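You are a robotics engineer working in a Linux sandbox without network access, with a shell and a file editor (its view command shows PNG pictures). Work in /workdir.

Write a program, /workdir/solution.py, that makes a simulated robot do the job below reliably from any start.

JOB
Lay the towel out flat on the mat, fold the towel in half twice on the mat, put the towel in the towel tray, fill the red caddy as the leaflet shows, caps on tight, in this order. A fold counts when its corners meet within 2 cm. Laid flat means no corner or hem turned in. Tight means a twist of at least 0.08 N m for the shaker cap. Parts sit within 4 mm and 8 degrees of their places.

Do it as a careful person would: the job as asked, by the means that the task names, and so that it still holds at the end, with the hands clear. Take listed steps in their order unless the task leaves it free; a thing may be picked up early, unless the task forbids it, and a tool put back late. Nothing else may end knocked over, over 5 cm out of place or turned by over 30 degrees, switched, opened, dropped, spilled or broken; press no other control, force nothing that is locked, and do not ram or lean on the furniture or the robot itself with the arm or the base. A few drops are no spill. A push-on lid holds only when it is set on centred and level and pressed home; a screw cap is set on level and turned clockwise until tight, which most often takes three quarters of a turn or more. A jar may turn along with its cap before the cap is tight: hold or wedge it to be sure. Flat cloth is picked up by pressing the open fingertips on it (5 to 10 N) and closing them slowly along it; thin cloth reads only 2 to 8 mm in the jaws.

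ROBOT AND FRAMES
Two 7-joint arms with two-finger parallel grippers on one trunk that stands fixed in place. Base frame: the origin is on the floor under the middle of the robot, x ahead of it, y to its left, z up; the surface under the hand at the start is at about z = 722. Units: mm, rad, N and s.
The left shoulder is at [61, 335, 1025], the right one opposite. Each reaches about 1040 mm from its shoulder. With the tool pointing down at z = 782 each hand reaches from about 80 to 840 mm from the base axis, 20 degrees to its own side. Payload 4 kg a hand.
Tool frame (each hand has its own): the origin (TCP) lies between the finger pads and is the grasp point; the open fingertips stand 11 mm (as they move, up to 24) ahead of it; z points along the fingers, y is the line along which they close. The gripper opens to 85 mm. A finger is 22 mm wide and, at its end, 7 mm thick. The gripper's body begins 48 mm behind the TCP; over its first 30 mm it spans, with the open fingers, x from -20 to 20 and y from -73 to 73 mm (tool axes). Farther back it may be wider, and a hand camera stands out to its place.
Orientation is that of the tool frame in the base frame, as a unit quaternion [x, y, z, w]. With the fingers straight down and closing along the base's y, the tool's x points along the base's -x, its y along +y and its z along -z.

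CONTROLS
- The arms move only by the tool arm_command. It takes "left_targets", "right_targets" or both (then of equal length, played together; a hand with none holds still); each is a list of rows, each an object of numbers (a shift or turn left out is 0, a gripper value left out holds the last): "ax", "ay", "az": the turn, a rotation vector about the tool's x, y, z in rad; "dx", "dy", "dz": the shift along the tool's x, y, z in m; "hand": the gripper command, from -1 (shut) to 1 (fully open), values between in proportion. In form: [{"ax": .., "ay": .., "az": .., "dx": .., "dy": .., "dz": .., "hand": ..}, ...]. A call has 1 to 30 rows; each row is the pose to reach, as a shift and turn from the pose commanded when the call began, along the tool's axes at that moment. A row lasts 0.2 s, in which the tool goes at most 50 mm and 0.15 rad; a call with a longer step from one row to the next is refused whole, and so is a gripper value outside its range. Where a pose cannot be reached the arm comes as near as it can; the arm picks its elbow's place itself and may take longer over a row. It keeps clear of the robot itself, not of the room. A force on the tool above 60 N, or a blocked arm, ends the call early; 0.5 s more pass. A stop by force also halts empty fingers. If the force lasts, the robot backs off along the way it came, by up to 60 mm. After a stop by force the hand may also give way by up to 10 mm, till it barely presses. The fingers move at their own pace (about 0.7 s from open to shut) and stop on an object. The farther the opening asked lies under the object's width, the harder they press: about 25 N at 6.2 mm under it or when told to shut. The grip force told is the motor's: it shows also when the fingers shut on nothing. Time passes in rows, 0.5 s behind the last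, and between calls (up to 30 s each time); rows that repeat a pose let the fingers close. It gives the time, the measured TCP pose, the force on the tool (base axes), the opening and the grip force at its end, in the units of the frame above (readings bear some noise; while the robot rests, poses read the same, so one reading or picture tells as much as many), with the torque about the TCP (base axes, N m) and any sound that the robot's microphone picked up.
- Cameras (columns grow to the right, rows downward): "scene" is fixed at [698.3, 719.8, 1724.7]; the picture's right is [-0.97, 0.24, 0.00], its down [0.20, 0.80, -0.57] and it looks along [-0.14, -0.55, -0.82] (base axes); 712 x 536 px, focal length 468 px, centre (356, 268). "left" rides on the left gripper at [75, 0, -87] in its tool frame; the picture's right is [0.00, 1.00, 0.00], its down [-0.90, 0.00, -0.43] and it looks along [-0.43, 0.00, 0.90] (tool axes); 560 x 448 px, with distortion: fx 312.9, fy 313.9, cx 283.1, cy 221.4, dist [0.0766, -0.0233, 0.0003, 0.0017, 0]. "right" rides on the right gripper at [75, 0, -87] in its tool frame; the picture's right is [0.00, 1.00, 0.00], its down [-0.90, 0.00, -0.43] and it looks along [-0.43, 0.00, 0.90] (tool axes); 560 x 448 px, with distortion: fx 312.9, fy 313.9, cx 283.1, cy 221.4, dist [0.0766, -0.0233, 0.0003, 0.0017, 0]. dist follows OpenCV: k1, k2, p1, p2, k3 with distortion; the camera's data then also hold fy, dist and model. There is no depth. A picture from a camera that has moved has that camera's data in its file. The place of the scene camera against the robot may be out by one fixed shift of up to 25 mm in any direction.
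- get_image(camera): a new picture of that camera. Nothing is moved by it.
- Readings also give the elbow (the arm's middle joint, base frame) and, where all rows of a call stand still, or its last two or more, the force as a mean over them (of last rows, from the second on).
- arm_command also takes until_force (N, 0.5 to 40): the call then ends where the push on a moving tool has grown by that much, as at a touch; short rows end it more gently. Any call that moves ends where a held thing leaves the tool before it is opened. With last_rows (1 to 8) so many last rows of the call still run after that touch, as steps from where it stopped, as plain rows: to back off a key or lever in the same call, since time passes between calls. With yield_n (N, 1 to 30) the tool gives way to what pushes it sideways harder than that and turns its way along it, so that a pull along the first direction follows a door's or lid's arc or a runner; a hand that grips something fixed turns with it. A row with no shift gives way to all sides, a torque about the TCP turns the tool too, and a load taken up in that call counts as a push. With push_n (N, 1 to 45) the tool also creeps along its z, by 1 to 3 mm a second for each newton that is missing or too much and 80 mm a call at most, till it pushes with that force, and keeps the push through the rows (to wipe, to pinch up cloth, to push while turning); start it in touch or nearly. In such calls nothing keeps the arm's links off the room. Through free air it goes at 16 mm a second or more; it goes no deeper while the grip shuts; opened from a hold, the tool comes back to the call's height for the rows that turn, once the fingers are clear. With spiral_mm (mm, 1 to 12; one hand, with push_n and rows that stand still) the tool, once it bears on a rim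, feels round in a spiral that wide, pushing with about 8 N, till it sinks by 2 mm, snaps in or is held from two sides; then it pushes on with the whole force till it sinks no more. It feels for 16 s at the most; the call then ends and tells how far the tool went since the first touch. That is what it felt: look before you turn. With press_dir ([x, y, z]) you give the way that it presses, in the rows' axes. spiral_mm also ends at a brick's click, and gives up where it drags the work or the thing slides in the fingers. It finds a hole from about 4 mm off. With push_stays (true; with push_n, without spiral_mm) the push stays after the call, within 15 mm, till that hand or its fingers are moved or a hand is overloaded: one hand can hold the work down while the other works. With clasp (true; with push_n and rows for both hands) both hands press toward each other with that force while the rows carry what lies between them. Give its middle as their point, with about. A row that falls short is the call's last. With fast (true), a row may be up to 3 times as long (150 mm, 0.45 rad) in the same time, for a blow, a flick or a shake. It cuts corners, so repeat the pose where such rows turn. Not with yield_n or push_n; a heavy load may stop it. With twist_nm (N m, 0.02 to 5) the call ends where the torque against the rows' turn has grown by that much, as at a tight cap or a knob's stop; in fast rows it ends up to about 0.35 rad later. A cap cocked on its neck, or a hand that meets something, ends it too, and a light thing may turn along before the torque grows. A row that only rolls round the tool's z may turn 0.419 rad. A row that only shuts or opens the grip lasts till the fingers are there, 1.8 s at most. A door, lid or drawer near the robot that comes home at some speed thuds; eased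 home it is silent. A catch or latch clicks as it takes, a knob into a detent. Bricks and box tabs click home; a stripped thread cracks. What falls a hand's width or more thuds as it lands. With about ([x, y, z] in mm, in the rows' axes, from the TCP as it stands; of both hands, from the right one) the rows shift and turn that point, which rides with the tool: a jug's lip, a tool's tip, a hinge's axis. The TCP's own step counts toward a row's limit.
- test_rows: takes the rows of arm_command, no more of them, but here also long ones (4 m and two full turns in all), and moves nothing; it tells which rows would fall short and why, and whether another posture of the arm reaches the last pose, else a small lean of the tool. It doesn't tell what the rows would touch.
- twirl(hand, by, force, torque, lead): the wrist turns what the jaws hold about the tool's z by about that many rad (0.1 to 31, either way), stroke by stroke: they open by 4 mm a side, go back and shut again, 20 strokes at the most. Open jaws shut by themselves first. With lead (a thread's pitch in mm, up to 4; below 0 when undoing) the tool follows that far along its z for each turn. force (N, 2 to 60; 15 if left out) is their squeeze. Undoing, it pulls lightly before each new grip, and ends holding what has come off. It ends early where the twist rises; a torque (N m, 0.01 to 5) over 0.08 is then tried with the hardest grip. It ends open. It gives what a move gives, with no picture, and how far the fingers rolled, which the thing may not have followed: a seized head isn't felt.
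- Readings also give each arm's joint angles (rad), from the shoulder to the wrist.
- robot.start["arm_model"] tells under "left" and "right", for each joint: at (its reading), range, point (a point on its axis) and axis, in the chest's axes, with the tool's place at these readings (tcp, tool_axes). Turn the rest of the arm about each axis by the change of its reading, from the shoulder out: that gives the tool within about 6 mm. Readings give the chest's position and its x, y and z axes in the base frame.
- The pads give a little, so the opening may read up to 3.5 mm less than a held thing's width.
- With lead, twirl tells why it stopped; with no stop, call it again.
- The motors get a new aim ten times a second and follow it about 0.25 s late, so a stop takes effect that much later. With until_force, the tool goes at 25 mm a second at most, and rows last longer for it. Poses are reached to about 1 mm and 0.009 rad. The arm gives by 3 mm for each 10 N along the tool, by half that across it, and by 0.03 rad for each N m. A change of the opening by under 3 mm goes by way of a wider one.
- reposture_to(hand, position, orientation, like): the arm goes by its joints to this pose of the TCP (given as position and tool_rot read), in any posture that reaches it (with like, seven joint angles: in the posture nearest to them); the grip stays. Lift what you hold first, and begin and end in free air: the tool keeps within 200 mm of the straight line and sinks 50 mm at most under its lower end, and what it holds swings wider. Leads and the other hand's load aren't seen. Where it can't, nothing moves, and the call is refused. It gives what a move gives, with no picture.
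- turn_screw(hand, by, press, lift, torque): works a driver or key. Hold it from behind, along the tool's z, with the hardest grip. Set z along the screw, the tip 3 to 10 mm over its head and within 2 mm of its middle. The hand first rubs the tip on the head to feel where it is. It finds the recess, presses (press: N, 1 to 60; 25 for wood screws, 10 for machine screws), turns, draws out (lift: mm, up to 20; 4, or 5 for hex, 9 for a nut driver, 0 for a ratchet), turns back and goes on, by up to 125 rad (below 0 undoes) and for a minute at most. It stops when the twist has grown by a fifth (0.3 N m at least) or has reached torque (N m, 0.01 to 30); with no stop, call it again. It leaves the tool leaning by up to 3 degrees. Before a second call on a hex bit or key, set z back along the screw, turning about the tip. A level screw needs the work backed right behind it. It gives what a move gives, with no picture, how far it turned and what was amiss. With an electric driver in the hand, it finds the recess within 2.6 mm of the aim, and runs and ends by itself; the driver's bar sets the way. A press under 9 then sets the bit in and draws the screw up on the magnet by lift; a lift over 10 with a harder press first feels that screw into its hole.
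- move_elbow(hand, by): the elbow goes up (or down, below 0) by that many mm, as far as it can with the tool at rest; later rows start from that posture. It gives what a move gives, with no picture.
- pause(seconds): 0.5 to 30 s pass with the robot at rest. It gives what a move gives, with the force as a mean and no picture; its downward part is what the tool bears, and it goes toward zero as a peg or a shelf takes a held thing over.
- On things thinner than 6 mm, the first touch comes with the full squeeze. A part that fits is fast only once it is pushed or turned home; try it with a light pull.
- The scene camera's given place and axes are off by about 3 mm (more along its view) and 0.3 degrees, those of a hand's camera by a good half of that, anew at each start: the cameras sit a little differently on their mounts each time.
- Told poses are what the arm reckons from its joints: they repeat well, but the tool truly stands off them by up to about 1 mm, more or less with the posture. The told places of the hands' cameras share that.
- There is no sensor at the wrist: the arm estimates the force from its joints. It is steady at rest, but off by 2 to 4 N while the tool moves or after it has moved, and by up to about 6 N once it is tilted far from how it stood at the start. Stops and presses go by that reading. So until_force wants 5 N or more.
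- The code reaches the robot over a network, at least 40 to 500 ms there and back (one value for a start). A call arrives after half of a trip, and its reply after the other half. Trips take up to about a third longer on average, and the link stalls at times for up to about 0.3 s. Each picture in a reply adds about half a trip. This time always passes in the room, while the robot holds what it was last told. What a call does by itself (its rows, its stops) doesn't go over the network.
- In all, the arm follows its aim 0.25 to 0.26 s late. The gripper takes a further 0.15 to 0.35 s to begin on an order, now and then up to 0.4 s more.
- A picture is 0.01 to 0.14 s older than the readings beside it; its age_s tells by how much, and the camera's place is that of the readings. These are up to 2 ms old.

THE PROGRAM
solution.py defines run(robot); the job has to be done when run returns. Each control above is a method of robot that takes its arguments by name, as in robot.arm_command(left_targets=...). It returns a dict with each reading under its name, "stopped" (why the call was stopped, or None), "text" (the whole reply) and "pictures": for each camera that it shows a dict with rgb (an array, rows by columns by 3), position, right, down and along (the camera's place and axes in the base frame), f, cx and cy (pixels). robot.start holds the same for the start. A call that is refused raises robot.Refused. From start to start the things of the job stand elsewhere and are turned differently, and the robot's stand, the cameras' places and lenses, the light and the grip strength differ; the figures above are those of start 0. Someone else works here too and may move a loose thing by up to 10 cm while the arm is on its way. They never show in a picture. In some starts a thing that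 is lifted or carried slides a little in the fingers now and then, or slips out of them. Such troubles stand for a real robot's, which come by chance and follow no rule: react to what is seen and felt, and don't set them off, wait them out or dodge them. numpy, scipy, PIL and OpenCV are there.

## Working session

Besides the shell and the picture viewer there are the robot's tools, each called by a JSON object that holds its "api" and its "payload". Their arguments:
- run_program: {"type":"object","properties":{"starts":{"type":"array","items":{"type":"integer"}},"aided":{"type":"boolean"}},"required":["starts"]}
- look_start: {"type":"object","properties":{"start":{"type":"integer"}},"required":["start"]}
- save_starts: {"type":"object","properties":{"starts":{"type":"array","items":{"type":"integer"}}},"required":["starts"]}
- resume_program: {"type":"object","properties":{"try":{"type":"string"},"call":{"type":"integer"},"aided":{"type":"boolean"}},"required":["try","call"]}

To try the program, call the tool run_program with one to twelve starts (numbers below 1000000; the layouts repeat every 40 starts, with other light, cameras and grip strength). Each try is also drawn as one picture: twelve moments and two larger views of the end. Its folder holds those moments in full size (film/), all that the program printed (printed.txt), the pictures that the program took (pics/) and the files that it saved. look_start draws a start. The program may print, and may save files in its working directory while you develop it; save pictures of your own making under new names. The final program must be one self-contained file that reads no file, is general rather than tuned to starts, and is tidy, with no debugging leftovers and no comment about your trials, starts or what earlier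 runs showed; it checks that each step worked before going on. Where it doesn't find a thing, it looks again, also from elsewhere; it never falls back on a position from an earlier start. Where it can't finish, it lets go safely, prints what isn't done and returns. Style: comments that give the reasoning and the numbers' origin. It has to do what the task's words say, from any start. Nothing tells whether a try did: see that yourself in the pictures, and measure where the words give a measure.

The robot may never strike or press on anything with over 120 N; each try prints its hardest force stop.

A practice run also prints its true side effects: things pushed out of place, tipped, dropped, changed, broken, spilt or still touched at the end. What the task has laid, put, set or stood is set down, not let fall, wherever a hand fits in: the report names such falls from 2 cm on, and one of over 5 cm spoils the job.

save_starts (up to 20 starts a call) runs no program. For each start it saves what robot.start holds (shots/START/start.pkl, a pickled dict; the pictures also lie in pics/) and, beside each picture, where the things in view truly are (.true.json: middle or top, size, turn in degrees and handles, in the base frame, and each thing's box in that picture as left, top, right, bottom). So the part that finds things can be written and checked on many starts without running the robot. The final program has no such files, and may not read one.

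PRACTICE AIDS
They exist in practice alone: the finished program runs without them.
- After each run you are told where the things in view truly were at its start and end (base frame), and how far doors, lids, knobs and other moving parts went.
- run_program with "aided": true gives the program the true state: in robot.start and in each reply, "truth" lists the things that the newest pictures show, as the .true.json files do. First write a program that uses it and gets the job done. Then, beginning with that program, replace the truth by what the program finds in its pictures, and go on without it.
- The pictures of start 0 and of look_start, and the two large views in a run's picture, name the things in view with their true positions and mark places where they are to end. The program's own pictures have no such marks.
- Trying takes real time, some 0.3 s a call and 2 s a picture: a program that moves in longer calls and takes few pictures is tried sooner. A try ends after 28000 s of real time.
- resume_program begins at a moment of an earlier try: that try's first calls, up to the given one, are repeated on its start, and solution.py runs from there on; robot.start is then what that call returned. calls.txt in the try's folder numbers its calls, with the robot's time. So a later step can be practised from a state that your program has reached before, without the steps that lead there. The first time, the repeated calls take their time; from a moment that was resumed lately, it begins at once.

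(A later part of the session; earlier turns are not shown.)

View /workdir/dev/a.png

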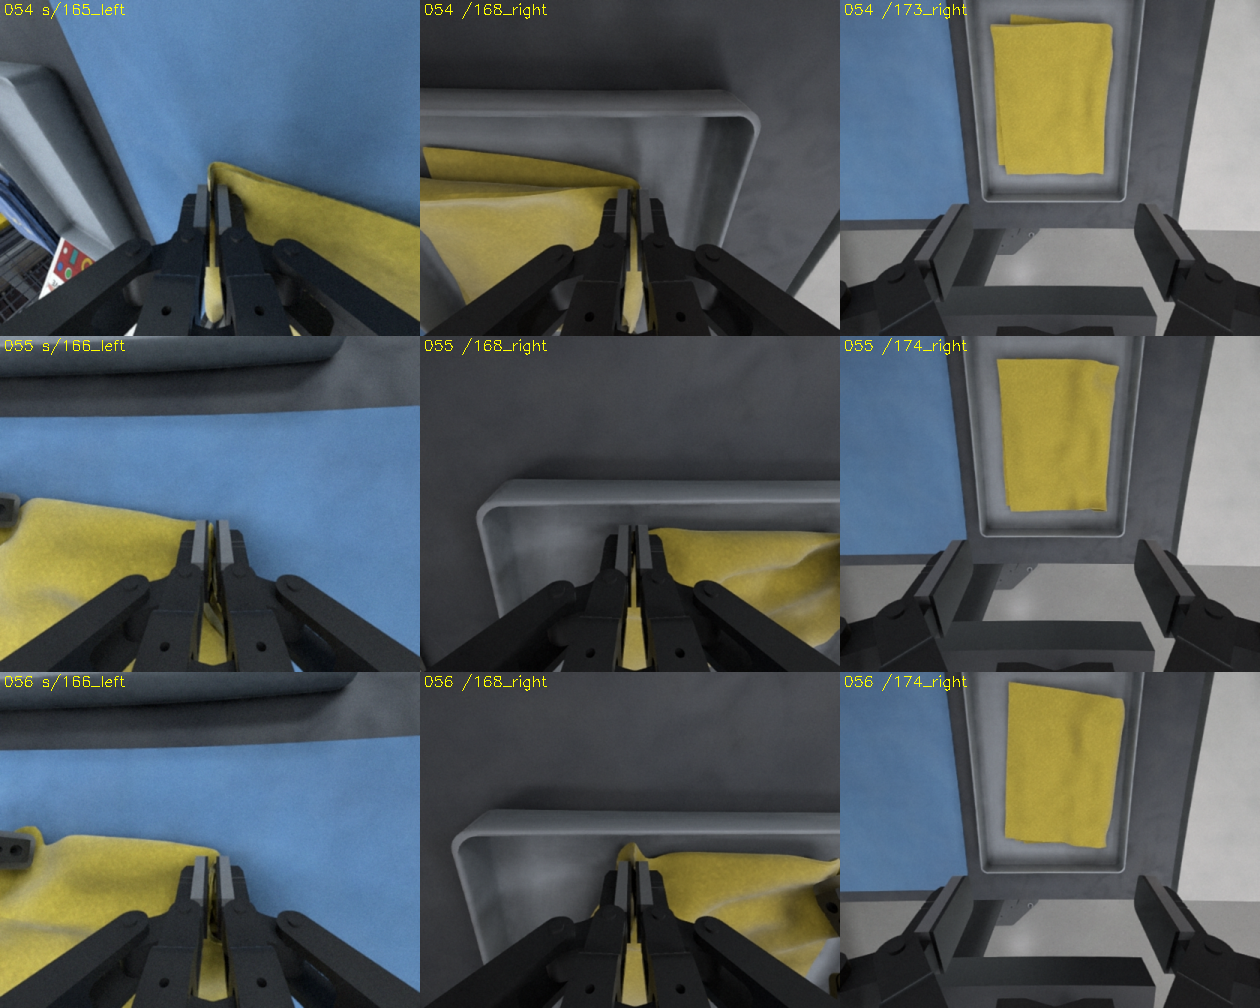

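```bash
cd /workdir && ls . src dev && wc -l src/*.py && cat src/a_base.py src/b_view.py src/c_table.py
```

```text
.:
__pycache__
dev
pics
runs
shots
solution.py
src
start0

dev:
a.png
arms.py
b.png
base0.py
call.py
counter.txt
dbg.py
e1.py
e10.py
e11.py
e12.py
e13.py
e2.py
e20.py
e21.py
e22.py
e23.py
e24.py
e25.py
e26.py
e27.py
e3.py
e4.py
e5.py
e6.py
e7.py
e8.py
e9.py
ec.py
f1.py
f2.py
kdbg.py
last.sh
lib.py
m0.png
m1.png
mk.sh
mont.py
old_towel.py
old_towel2.py
order.json
order.py
show.py
src_before_rewrite
sum.sh
surv.py
t1.py
t2.py
t3.py
t4.py
tdbg.py
truth.py
tv.sh

src:
a_base.py
b_view.py
c_table.py
d_towel.py
e_shapes.py
f_caddy.py
g_kit.py
  336 src/a_base.py
  133 src/b_view.py
   59 src/c_table.py
  519 src/d_towel.py
  174 src/e_shapes.py
   85 src/f_caddy.py
  286 src/g_kit.py
 1592 total
import copy
import functools
import itertools

import numpy as np
import cv2
from scipy import ndimage
from scipy.optimize import least_squares
from scipy.spatial.transform import Rotation

HANDS = ("left", "right")
OTHER = {"left": "right", "right": "left"}
SIDE = {"left": 1.0, "right": -1.0}
UP = np.array([0.0, 0.0, 1.0])
AHEAD, LEFT = np.array([1.0, 0.0]), np.array([0.0, 1.0])
DOWN = np.diag([-1.0, 1.0, -1.0])   # fingers down, closing along y, camera toward the robot
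MAT_Z = 722.0                       # the working surface, from the robot's description
TABLE_Z = 720.0                     # the mat is 2 mm thick
FULL_OPEN = 85.0
FINGERTIP = 24.0                    # how far the half-shut fingertips stand ahead of the TCP

# Sizes in mm, measured with the hands' cameras.
MAT_SIZE = np.array([540.0, 520.0])
TRAY_SIZE = np.array([280.0, 210.0])   # along the middle of its rim
TRAY_FLOOR, TRAY_TOP = 724.0, 746.0
TOWEL = (395.0, 295.0)
PINCH_OPENING = 50.0                # a narrower pinch doesn't raise a ridge in flat cloth
CORNER_INSET = 13.0                 # a fingertip this far inside an edge lies wholly on the cloth
HANG_Z = 1430.0                     # hung from here by a corner, the towel leaves room for a hand below


class Setback(Exception):
    """A step didn't go as planned; the text says how. Whoever catches it looks again and starts over."""


def vec(*values):
    return np.array(values, float)


def norm(v):
    return float(np.linalg.norm(v))


def unit(v):
    return np.asarray(v, float) / max(norm(v), 1e-9)


def at(xy, z):
    return vec(xy[0], xy[1], z)


def heading(angle):
    return vec(np.cos(angle), np.sin(angle))


def angle_of(v):
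    return float(np.arctan2(v[1], v[0]))


def left_of(v):
    return vec(-v[1], v[0])


def wrap(angle, period=2 * np.pi):
    return (angle + period / 2) % period - period / 2


def turn(rotvec):
    return Rotation.from_rotvec(rotvec).as_matrix()


def rotvec_of(matrix):
    return Rotation.from_matrix(matrix).as_rotvec()


def tool(yaw, lean=(0.0, 0.0)):
    """Orientation with the camera on the side `yaw`, the fingers swung from straight down
    toward the level direction `lean` by that vector's length (rad)."""
    return turn([lean[1], -lean[0], 0.0]) @ turn([0.0, 0.0, yaw - np.pi]) @ DOWN


def yaw_and_lean(rot):
    """The inverse of tool()."""
    z = rot[:, 2]
    lean = unit(z[:2]) * np.arccos(np.clip(-z[2], -1.0, 1.0))
    upright = turn([lean[1], -lean[0], 0.0]).T @ rot
    return angle_of(upright[:, 0]), lean


def tips_ahead(opening):
    """The fingers swing on 57 mm links, so their tips come forward as they close."""
    return FINGERTIP - 13.0 * (opening / FULL_OPEN) ** 2.6


def hand_clearance(pos, rot, opening, points):
    """The least distance from the points to the hand, taken as boxes round the fingertips, the
    fingers, the body and the camera."""
    local = (points - pos) @ rot
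    boxes = (((-11.0, -opening / 2 - 9.0, -12.0), (11.0, opening / 2 + 9.0, tips_ahead(opening))),
             ((-20.0, -opening / 2 - 30.0, -48.0), (20.0, opening / 2 + 30.0, -12.0)),
             ((-36.0, -73.0, -200.0), (36.0, 73.0, -48.0)), ((30.0, -35.0, -125.0), (100.0, 35.0, -65.0)))
    return min(np.linalg.norm(np.maximum(np.maximum(low - local, local - high), 0.0), axis=1).min(initial=1e3)
               for low, high in boxes)


class Kinematics:
    """One arm as shoulder ball, elbow hinge and wrist ball, built from the robot's own model."""

    def __init__(self, start, hand):
        model = start["arm_model"][hand]
        chest, axes = vec(*start["chest position"]), np.array(start["chest axes"], float).T
        self.q0 = vec(*model["at"])
        self.limits = np.array(model["range"], float)
        self.points = np.array(model["point"], float) @ axes.T + chest
        self.axes = np.array([unit(a) for a in model["axis"]]) @ axes.T
        self.tcp0 = axes @ vec(*model["tcp"]) + chest
        self.rot0 = axes @ np.array(model["tool_axes"], float).T
        self.shoulder = self.points[1]
        self.upper = norm(self.points[3] - self.points[1])
        self.fore = norm(self.points[5] - self.points[3])
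        self.hand_length = norm(self.tcp0 - self.points[5])

    def forward(self, q):
        """TCP, orientation, and the joints' points and axes at the angles q."""
        rot, shift, points, axes = np.eye(3), np.zeros(3), [], []
        steps = turn(self.axes * (q - self.q0)[:, None])
        for point, axis, step in zip(self.points, self.axes, steps):
            points.append(rot @ point + shift)
            axes.append(rot @ axis)
            shift = shift + rot @ (point - step @ point)
            rot = rot @ step
        return rot @ self.tcp0 + shift, rot @ self.rot0, np.array(points), np.array(axes)

    def wrist(self, pos, rot):
        return pos - rot[:, 2] * self.hand_length

    def azimuth(self, pos, rot):
        return angle_of(self.wrist(pos, rot) - self.shoulder)

    def elbow(self, pos, rot):
        """The elbow at its highest place for this pose; None if the wrist is out of range."""
        line = self.wrist(pos, rot) - self.shoulder
        d = norm(line)
        if not 265.0 < d < self.upper + self.fore - 8.0:
            return None
        along = (d * d + self.upper ** 2 - self.fore ** 2) / (2 * d)
        rise = unit(UP - line * line[2] / (d * d))
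        return self.shoulder + line * along / d + rise * np.sqrt(self.upper ** 2 - along ** 2)

    def wrist_angles(self, pos, rot):
        """The three wrist angles of the elbow-up posture, up to their signs; None if too far."""
        elbow = self.elbow(pos, rot)
        if elbow is None:
            return None
        fore = unit(self.wrist(pos, rot) - elbow)
        level = unit(np.cross(UP, self.wrist(pos, rot) - self.shoulder))
        hinge = unit(np.cross(fore, rot[:, 2]))
        outer = np.cross(rot[:, 2], hinge)
        return vec(np.arctan2(np.cross(level, hinge) @ fore, level @ hinge),
                   np.arccos(np.clip(fore @ rot[:, 2], -1.0, 1.0)),
                   np.arctan2(np.cross(outer, rot[:, 0]) @ rot[:, 2], outer @ rot[:, 0]))

    def reaches(self, pos, rot, margin=0.1):
        """Whether the elbow-up posture takes this pose with the wrist inside its ranges."""
        angles = self.wrist_angles(pos, rot)
        return angles is not None and bool(np.all(np.abs(angles) < self.limits[4:, 1] - margin))

    def posture(self, pos, rot):
        """Joint angles for this pose with the elbow up and the arm not twisted."""
        elbow = self.elbow(pos, rot)

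        def error(q):
            p, r, points, _ = self.forward(q)
            away = np.zeros(3) if elbow is None else (points[3] - elbow) * 0.1
            return np.r_[p - pos, 300.0 * rotvec_of(r @ rot.T), away]
        low, high = self.limits[:, 0] + 0.01, self.limits[:, 1] - 0.01
        seeds = [vec(self.azimuth(pos, rot), 0.5, 0.0, 1.5, 0.0, 1.0, roll) for roll in (0.0, -2.2, 2.2)]
        fits = [least_squares(error, np.clip(s, low, high), bounds=(low, high), max_nfev=40) for s in seeds]
        return min(fits, key=lambda fit: fit.cost).x


class Arms:
    """Moves the two hands through poses given in the base frame."""

    def __init__(self, robot):
        self.robot = robot
        self.last = robot.start
        self.kin = {h: Kinematics(robot.start, h) for h in HANDS}
        self.camera_error = {h: np.zeros(6) for h in HANDS}
        self.mount = {}     # each camera's place and axes in its tool frame, focal length, middle row
        for hand in HANDS:
            view, (pos, rot) = View(robot.start["pictures"][hand]), self.pose(hand)
            self.mount[hand] = (rot.T @ (view.origin - pos), view.axes @ rot, *view.matrix[1, 1:])

    def pose(self, hand):
        return (vec(*self.last[hand + "_position"]),
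                Rotation.from_quat(self.last[hand + "_tool_rot"]).as_matrix())

    def pos(self, hand):
        return self.pose(hand)[0]

    def width(self, hand):
        return float(self.last[hand + "_grip_width"])

    def force(self, hand):
        return vec(*self.last[hand + "_contact_force"])

    def line(self, hand, pos, rot=None, step=45.0, start=None, rows=1):
        """Poses along a straight line. The last joint has a gap in its range where the camera
        faces the shoulder, so the yaw goes the way round that does not cross it."""
        p0, r0 = start or self.pose(hand)
        rot = r0 if rot is None else rot
        pos = np.asarray(pos, float)
        (y0, l0), (y1, l1) = yaw_and_lean(r0), yaw_and_lean(rot)

        def poses(spin):
            swing = np.hypot(spin, norm(l1 - l0)) + 0.5 * min(abs(spin), norm(l1 - l0))
            n = int(max(rows, np.ceil(norm(pos - p0) / step), np.ceil(swing / 0.14)))
            return [(p0 + (pos - p0) * t, tool(y0 + spin * t, l0 + (l1 - l0) * t))
                    for t in np.arange(1, n + 1) / n]

        def widest_roll(path):
            angles = [self.kin[hand].wrist_angles(*p) for p in [(p0, r0)] + path]
            return max((abs(a[2]) for a in angles if a is not None), default=0.0)
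        spin = wrap(y1 - y0)
        path = poses(spin)
        if abs(spin) > 0.5 and widest_roll(path) > 2.8:
            other = poses(spin - np.sign(spin) * 2 * np.pi)
            return other if widest_roll(other) < widest_roll(path) - 0.05 else path
        return path

    def route(self, hand, stops, step=45.0):
        """Lines through several (position, orientation) stops."""
        path = []
        for pos, rot in stops:
            path += self.line(hand, pos, rot, step, path[-1] if path else None)
        return path

    def play(self, paths, grips=None, **options):
        """Runs one list of poses per hand, side by side. grips: opening in mm per hand, one value
        or one per row. Rows count from the measured pose, so that the arm's sag doesn't add up.
        Returns False if a call ended early."""
        n = max(len(p) for p in paths.values())
        for first in range(0, n, 30):
            call = {}
            for hand, path in paths.items():
                p0, r0 = self.pose(hand)
                rows = []
                for i in range(first, min(first + 30, n)):
                    pos, rot = path[min(i, len(path) - 1)]
                    values = np.r_[r0.T @ (pos - p0) / 1000.0, rotvec_of(r0.T @ rot)]
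                    row = dict(zip(("dx", "dy", "dz", "ax", "ay", "az"), values.tolist()))
                    if grips and hand in grips:
                        widths = np.atleast_1d(grips[hand])
                        width = widths[min(i, len(widths) - 1)]
                        row["hand"] = float(np.clip(2.0 * width / FULL_OPEN - 1.0, -1.0, 1.0))
                    rows.append(row)
                call[hand + "_targets"] = rows
            self.last = self.robot.arm_command(**call, **options)
            if self.last["stopped"] is not None or "out of reach" in self.last["text"]:
                return False
        return True

    def move(self, hand, pos, rot=None, grip=None, step=45.0, **options):
        return self.play({hand: self.line(hand, pos, rot, step)},
                         None if grip is None else {hand: grip}, **options)

    def move_both(self, goals, grips=None, step=45.0, **options):
        """Straight lines that begin and end together. goals: (position, orientation) per hand."""
        n = max(len(self.line(h, *g, step)) for h, g in goals.items())
        return self.play({h: self.line(h, *g, step, rows=n) for h, g in goals.items()}, grips, **options)

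    def grip(self, hands, width, **options):
        hands = [hands] if isinstance(hands, str) else hands
        return self.play({h: [self.pose(h)] for h in hands}, {h: width for h in hands}, **options)

    def pause(self, seconds=0.5):
        self.last = self.robot.pause(seconds=seconds)

    def picture(self, camera):
        return self.robot.get_image(camera=camera)["pictures"][camera]

    def look(self, hand):
        return View(self.picture(hand)).corrected(self.camera_error[hand])

    def settle_posture(self, hand):
        """Wide turns swing the elbow aside or flip the wrist, and later moves then run into a joint's
        end. The elbow is raised with the tool at rest. Unwinding the wrist swings the tool, so that
        is only done with an open hand high above the table."""
        pos, rot = self.pose(hand)
        elbow = self.kin[hand].elbow(pos, rot)
        if elbow is None:
            return
        if norm(elbow - vec(*self.last[hand + "_elbow"])) > 130.0:
            try:
                self.last = self.robot.move_elbow(hand=hand, by=elbow[2] - self.last[hand + "_elbow"][2])
            except self.robot.Refused:
                pass
        joints = self.last[hand + "_joint angles"]
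        wound = abs(joints[2]) > 1.3 or (abs(joints[4]) > 2.2 and rot[2, 2] < -0.75)
        if wound and pos[2] > 900.0 and self.width(hand) > FULL_OPEN - 3.0:
            self.reposture(hand, pos, rot)

    def reposture(self, hand, pos, rot):
        kin = self.kin[hand]
        like = kin.posture(pos, rot)
        try:
            self.last = self.robot.reposture_to(hand=hand, position=pos.tolist(), like=like.tolist(),
                                                orientation=Rotation.from_matrix(rot).as_quat().tolist())
        except self.robot.Refused:
            return False
        return True

    def travel(self, goals, grips=None):
        """Takes hands through free air. A hand that the straight line leaves short goes by its joints."""
        if not self.move_both(goals, grips):
            for hand, (pos, rot) in goals.items():
                if not self.move(hand, pos, rot) and not self.reposture(hand, pos, rot):
                    raise Setback("the %s hand can't get to %s" % (hand, np.round(pos)))
        for hand in goals:
            self.settle_posture(hand)

    def look_pose(self, hand, point, distance, yaw=None, row=150.0):
        """The pose, as upright as the arm's reach allows, in which the hand's camera has `point`
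        that far away in the middle of this picture row (the fingers hide the rows below 255)."""
        kin, (place, axes, focal, middle) = self.kin[hand], self.mount[hand]
        outward = unit((point - kin.shoulder)[:2])
        yaw = angle_of(outward) if yaw is None else yaw
        ray = unit(axes[2] + axes[1] * (row - middle) / focal)
        upright = heading(yaw) * np.arctan2(-ray[0], ray[2])
        for lean in sorted(np.arange(-0.6, 1.2, 0.05), key=abs):
            rot = tool(yaw, upright + outward * lean)
            pos = point - rot @ (place + ray * distance)
            if kin.reaches(pos, rot):
                return pos, rot
        raise Setback("the %s camera can't be aimed at %s" % (hand, np.round(point)))


class View:
    """One picture with the geometry of its camera."""

    def __init__(self, picture):
        self.rgb = np.asarray(picture["rgb"], np.float32)
        self.origin = vec(*picture["position"])
        axes = np.array([picture[k] for k in ("right", "down", "along")], float)
        u, _, vt = np.linalg.svd(axes)
        self.axes = u @ vt
        self.matrix = np.array([[picture["f"], 0.0, picture["cx"]],
                                [0.0, picture.get("fy", picture["f"]), picture["cy"]], [0.0, 0.0, 1.0]])
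        self.dist = np.array(picture.get("dist", np.zeros(5)), float)
        self.height, self.width = self.rgb.shape[:2]
        self.last_row = 420.0       # below this the gripper, or what it holds, is in the way

    def corrected(self, error):
        """The same picture with the camera shifted (mm) and turned (mm at 300 mm) in its own axes."""
        view = copy.copy(self)
        view.origin, view.axes = self.origin + error[:3] @ self.axes, turn(error[3:] / 300.0) @ self.axes
        return view

    def project(self, points):
        """Pixels of base-frame points; points behind the camera land far outside the picture."""
        local = (np.asarray(points, float) - self.origin) @ self.axes.T
        depth = np.maximum(local[..., 2], 1e-3)
        x, y = np.clip(local[..., 0] / depth, -1.6, 1.6), np.clip(local[..., 1] / depth, -1.6, 1.6)
        k1, k2, p1, p2, k3 = self.dist
        r2 = x * x + y * y
        radial = 1.0 + np.minimum(r2, 1.6) * (k1 + np.minimum(r2, 1.6) * (k2 + np.minimum(r2, 1.6) * k3))
        u = x * radial + 2 * p1 * x * y + p2 * (r2 + 2 * x * x)
        v = y * radial + p1 * (r2 + 2 * y * y) + 2 * p2 * x * y
        return np.stack([u * self.matrix[0, 0] + self.matrix[0, 2],
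                         v * self.matrix[1, 1] + self.matrix[1, 2]], -1)

    def rays(self, pixels):
        pixels = np.asarray(pixels, np.float64).reshape(-1, 1, 2)
        flat = cv2.undistortPoints(pixels, self.matrix, self.dist).reshape(-1, 2)
        rays = np.c_[flat, np.ones(len(flat))] @ self.axes
        return rays / np.linalg.norm(rays, axis=1, keepdims=True)

    def on_plane(self, pixels, z):
        rays = self.rays(pixels)
        return self.origin + rays * ((z - self.origin[2]) / np.minimum(rays[:, 2], -1e-3))[:, None]

    def colours(self):
        return colours_of(self.rgb)

    def colours_at(self, points):
        """The colour in which the picture shows each point, and whether it shows it at all."""
        pixels = self.project(points)
        seen = ~self.hidden(pixels)
        u, v = (np.where(seen, pixels[..., i] + 0.5, 0.0).astype(int) for i in (0, 1))
        return np.where(seen, self.colours[v, u], OTHER_COLOUR), seen

    def hidden(self, pixels):
        """Where a hand's camera sees nothing of the table: past its border or behind the open fingers."""
        u, v = pixels[..., 0], pixels[..., 1]
        fingers = (v > 252.0) & (np.abs(u - self.matrix[0, 2]) > 98.0)
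        return (u < 2.0) | (u > self.width - 3.0) | (v < 2.0) | (v > self.last_row) | fingers


def yellowness(rgb):
    """Above 0 on yellow: red and green about equal, and both well over blue. Overexposed yellow pales."""
    r, g, b = rgb[..., 0], rgb[..., 1], rgb[..., 2]
    over_blue = 0.76 * g + 0.8 * np.maximum(g - 215.0, 0.0) - b - 4.0
    return np.minimum(np.minimum(over_blue, 3.0 * (g - 0.66 * r)), 3.0 * (1.16 * r - g))


def contours_of(score, least=30.0):
    """Outer borders of the regions where a picture of scores is above 0, to a third of a pixel,
    the largest first."""
    fine = cv2.resize(cv2.GaussianBlur(score, (0, 0), 0.6), None, fx=3, fy=3, interpolation=cv2.INTER_LINEAR)
    found = cv2.findContours((fine > 0).astype(np.uint8), cv2.RETR_EXTERNAL, cv2.CHAIN_APPROX_NONE)[0]
    found = sorted((c for c in found if cv2.contourArea(c) > 9 * least), key=cv2.contourArea, reverse=True)
    return [(c[:, 0] - 1.0) / 3.0 for c in found]


def area_of(polygon):
    return 0.5 * float(np.sum(polygon[:, 0] * np.roll(polygon[:, 1], -1) - polygon[:, 1] * np.roll(polygon[:, 0], -1)))


def resampled(polygon, step):
    """A closed line with evenly spaced points, anticlockwise."""
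    polygon = ndimage.uniform_filter1d(polygon, 3, axis=0, mode="wrap")
    closed = np.vstack([polygon, polygon[:1]])[::1 if area_of(polygon) > 0 else -1]
    along = np.r_[0.0, np.cumsum(np.linalg.norm(np.diff(closed, axis=0), axis=1))]
    marks = np.arange(0.0, along[-1], step)
    return np.stack([np.interp(marks, along, closed[:, i]) for i in (0, 1)], 1)


def tips_of(line, span, widest):
    """Indices of the outward points of an anticlockwise line whose angle, taken `span` points to
    either side, is under `widest`."""
    before, after = np.roll(line, span, 0) - line, np.roll(line, -span, 0) - line
    angle = np.arctan2(after[:, 0] * before[:, 1] - after[:, 1] * before[:, 0], np.sum(after * before, 1))
    angle = angle % (2 * np.pi)
    return np.flatnonzero((angle < widest) & (angle == ndimage.minimum_filter1d(angle, span + 1, mode="wrap")))


def fit_line(points):
    """A point and the direction of the line through most of the points; outliers lose their weight."""
    weights = np.ones(len(points))
    for _ in range(6):
        middle = weights @ points / weights.sum()
        along = np.linalg.svd((points - middle) * np.sqrt(weights)[:, None], full_matrices=False)[2][0]
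        weights = 1.0 / (1.0 + ((points - middle) @ left_of(along) / 1.5) ** 2)
    return middle, along * np.sign(along @ (points[-1] - points[0]) + 1e-9)


def crossing(a, b):
    """Where two lines, each a point and a direction, cross."""
    return a[0] + a[1] * ((b[0] - a[0]) @ left_of(b[1])) / (a[1] @ left_of(b[1]))


def carve(views, points):
    """Those points that no picture shows beside the towel and all but one show on it. Far things
    that are yellow too shift between the pictures, and so drop out."""
    seen = np.zeros(len(points), int)
    for view in views:
        mask = cv2.dilate((yellowness(cv2.GaussianBlur(view.rgb, (0, 0), 0.8)) > 0).astype(np.uint8), np.ones((3, 3)))
        pixels = view.project(points)
        u, v = (np.clip(np.round(pixels[:, i]).astype(int), 0, n - 1) for i, n in ((0, view.width), (1, view.height)))
        on = (mask[v, u] > 0) & (np.abs(pixels - np.c_[u, v]).max(1) < 1.0)
        keep = on | view.hidden(pixels)
        points, seen = points[keep], (seen + on)[keep]
    return points[seen >= max(len(views) - 1, min(len(views), 2))]


def grid(low, high, step):
    return np.stack(np.meshgrid(*(np.arange(a, b, step) for a, b in zip(low, high)), indexing="ij"), -1).reshape(-1, len(low))


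class Chart:
    """A level window on the table. x grows with the row and y with the column."""

    def __init__(self, low, high, step):
        self.low, self.step = vec(*low), step
        self.xy = np.stack(np.meshgrid(np.arange(low[0], high[0], step), np.arange(low[1], high[1], step),
                                       indexing="ij"), -1)

    def sample(self, view, image, z):
        """A picture's values on the plane at height z, and where that plane is seen."""
        pixels = view.project(np.dstack([self.xy, np.full(self.xy.shape[:2], z)])).astype(np.float32)
        return cv2.remap(image, pixels[..., 0], pixels[..., 1], cv2.INTER_LINEAR), ~view.hidden(pixels)


def find_mat(views):
    """The middle of the blue mat. Its edges are where the share of blue drops, so things on it don't matter."""
    chart = Chart((150.0, -450.0), (1050.0, 550.0), 3.0)
    blue = np.zeros(chart.xy.shape[:2], bool)
    for view in views:
        r, b = view.rgb[..., 0], view.rgb[..., 2]
        score, seen = chart.sample(view, 0.8 * b - r - 8.0, MAT_Z)
        blue |= seen & (score > 0)
    labels, count = ndimage.label(ndimage.binary_opening(blue, iterations=3))
    if count == 0:
        return None
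    blue = labels == 1 + np.argmax(np.bincount(labels.ravel())[1:])
    ends = [np.flatnonzero(blue.sum(axis) > 90.0 / chart.step)[[0, -1]] for axis in (1, 0)]
    ends = chart.low[:, None] + np.array(ends) * chart.step
    return ends.mean(1) if np.all(np.abs(ends[:, 1] - ends[:, 0] - MAT_SIZE) < 40.0) else None


def rim_of(centre, yaw, more=0.0, count=12):
    """Points along each of the four sides of the tray's rim, `more` mm further out."""
    along = np.linspace(-0.85, 0.85, count)
    sides = [np.c_[np.full(count, a), along] for a in (-1, 1)] + [np.c_[along, np.full(count, a)] for a in (-1, 1)]
    return centre + np.array(sides) * (TRAY_SIZE / 2 + more) @ turn(UP * yaw)[:2, :2].T


def find_tray(view, near):
    """The tray's middle and the heading of its long side, or None. Its rim is lighter than the
    table on all four sides, which no other edge in view is."""
    chart = Chart(near - 330.0, near + 330.0, 1.5)
    light, seen = chart.sample(view, np.log(view.rgb.mean(2) + 10.0), TRAY_TOP)

    def best(centres, yaws, play):
        rim = ndimage.maximum_filter(light, play)
        found = []
        for yaw in yaws:
            on, off = (tuple(np.moveaxis(np.clip((centres[:, None, None] + rim_of(0.0, yaw, more) - chart.low) / chart.step + 0.5,
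                                                 0, len(light) - 1).astype(int), -1, 0)) for more in (0.0, play + 4.0))
            sides = np.mean(np.clip(rim[on] - light[off], -0.2, 0.5) * seen[off], 2)
            scores = sides.min(1) + sides.mean(1)
            found.append((scores.max() / 2, centres[scores > scores.max() - 0.02].mean(0), yaw))
        return max(found, key=lambda find: find[0])
    _, centre, yaw = best(grid(near - 150.0, near + 150.0, 6.0), np.arange(-1.57, 1.57, 0.05), 5)
    score, centre, yaw = best(grid(centre - 9.0, centre + 9.0, 1.0), yaw + np.arange(-0.06, 0.061, 0.01), 1)
    return (centre, float(wrap(yaw, np.pi))) if score > 0.12 else None
```

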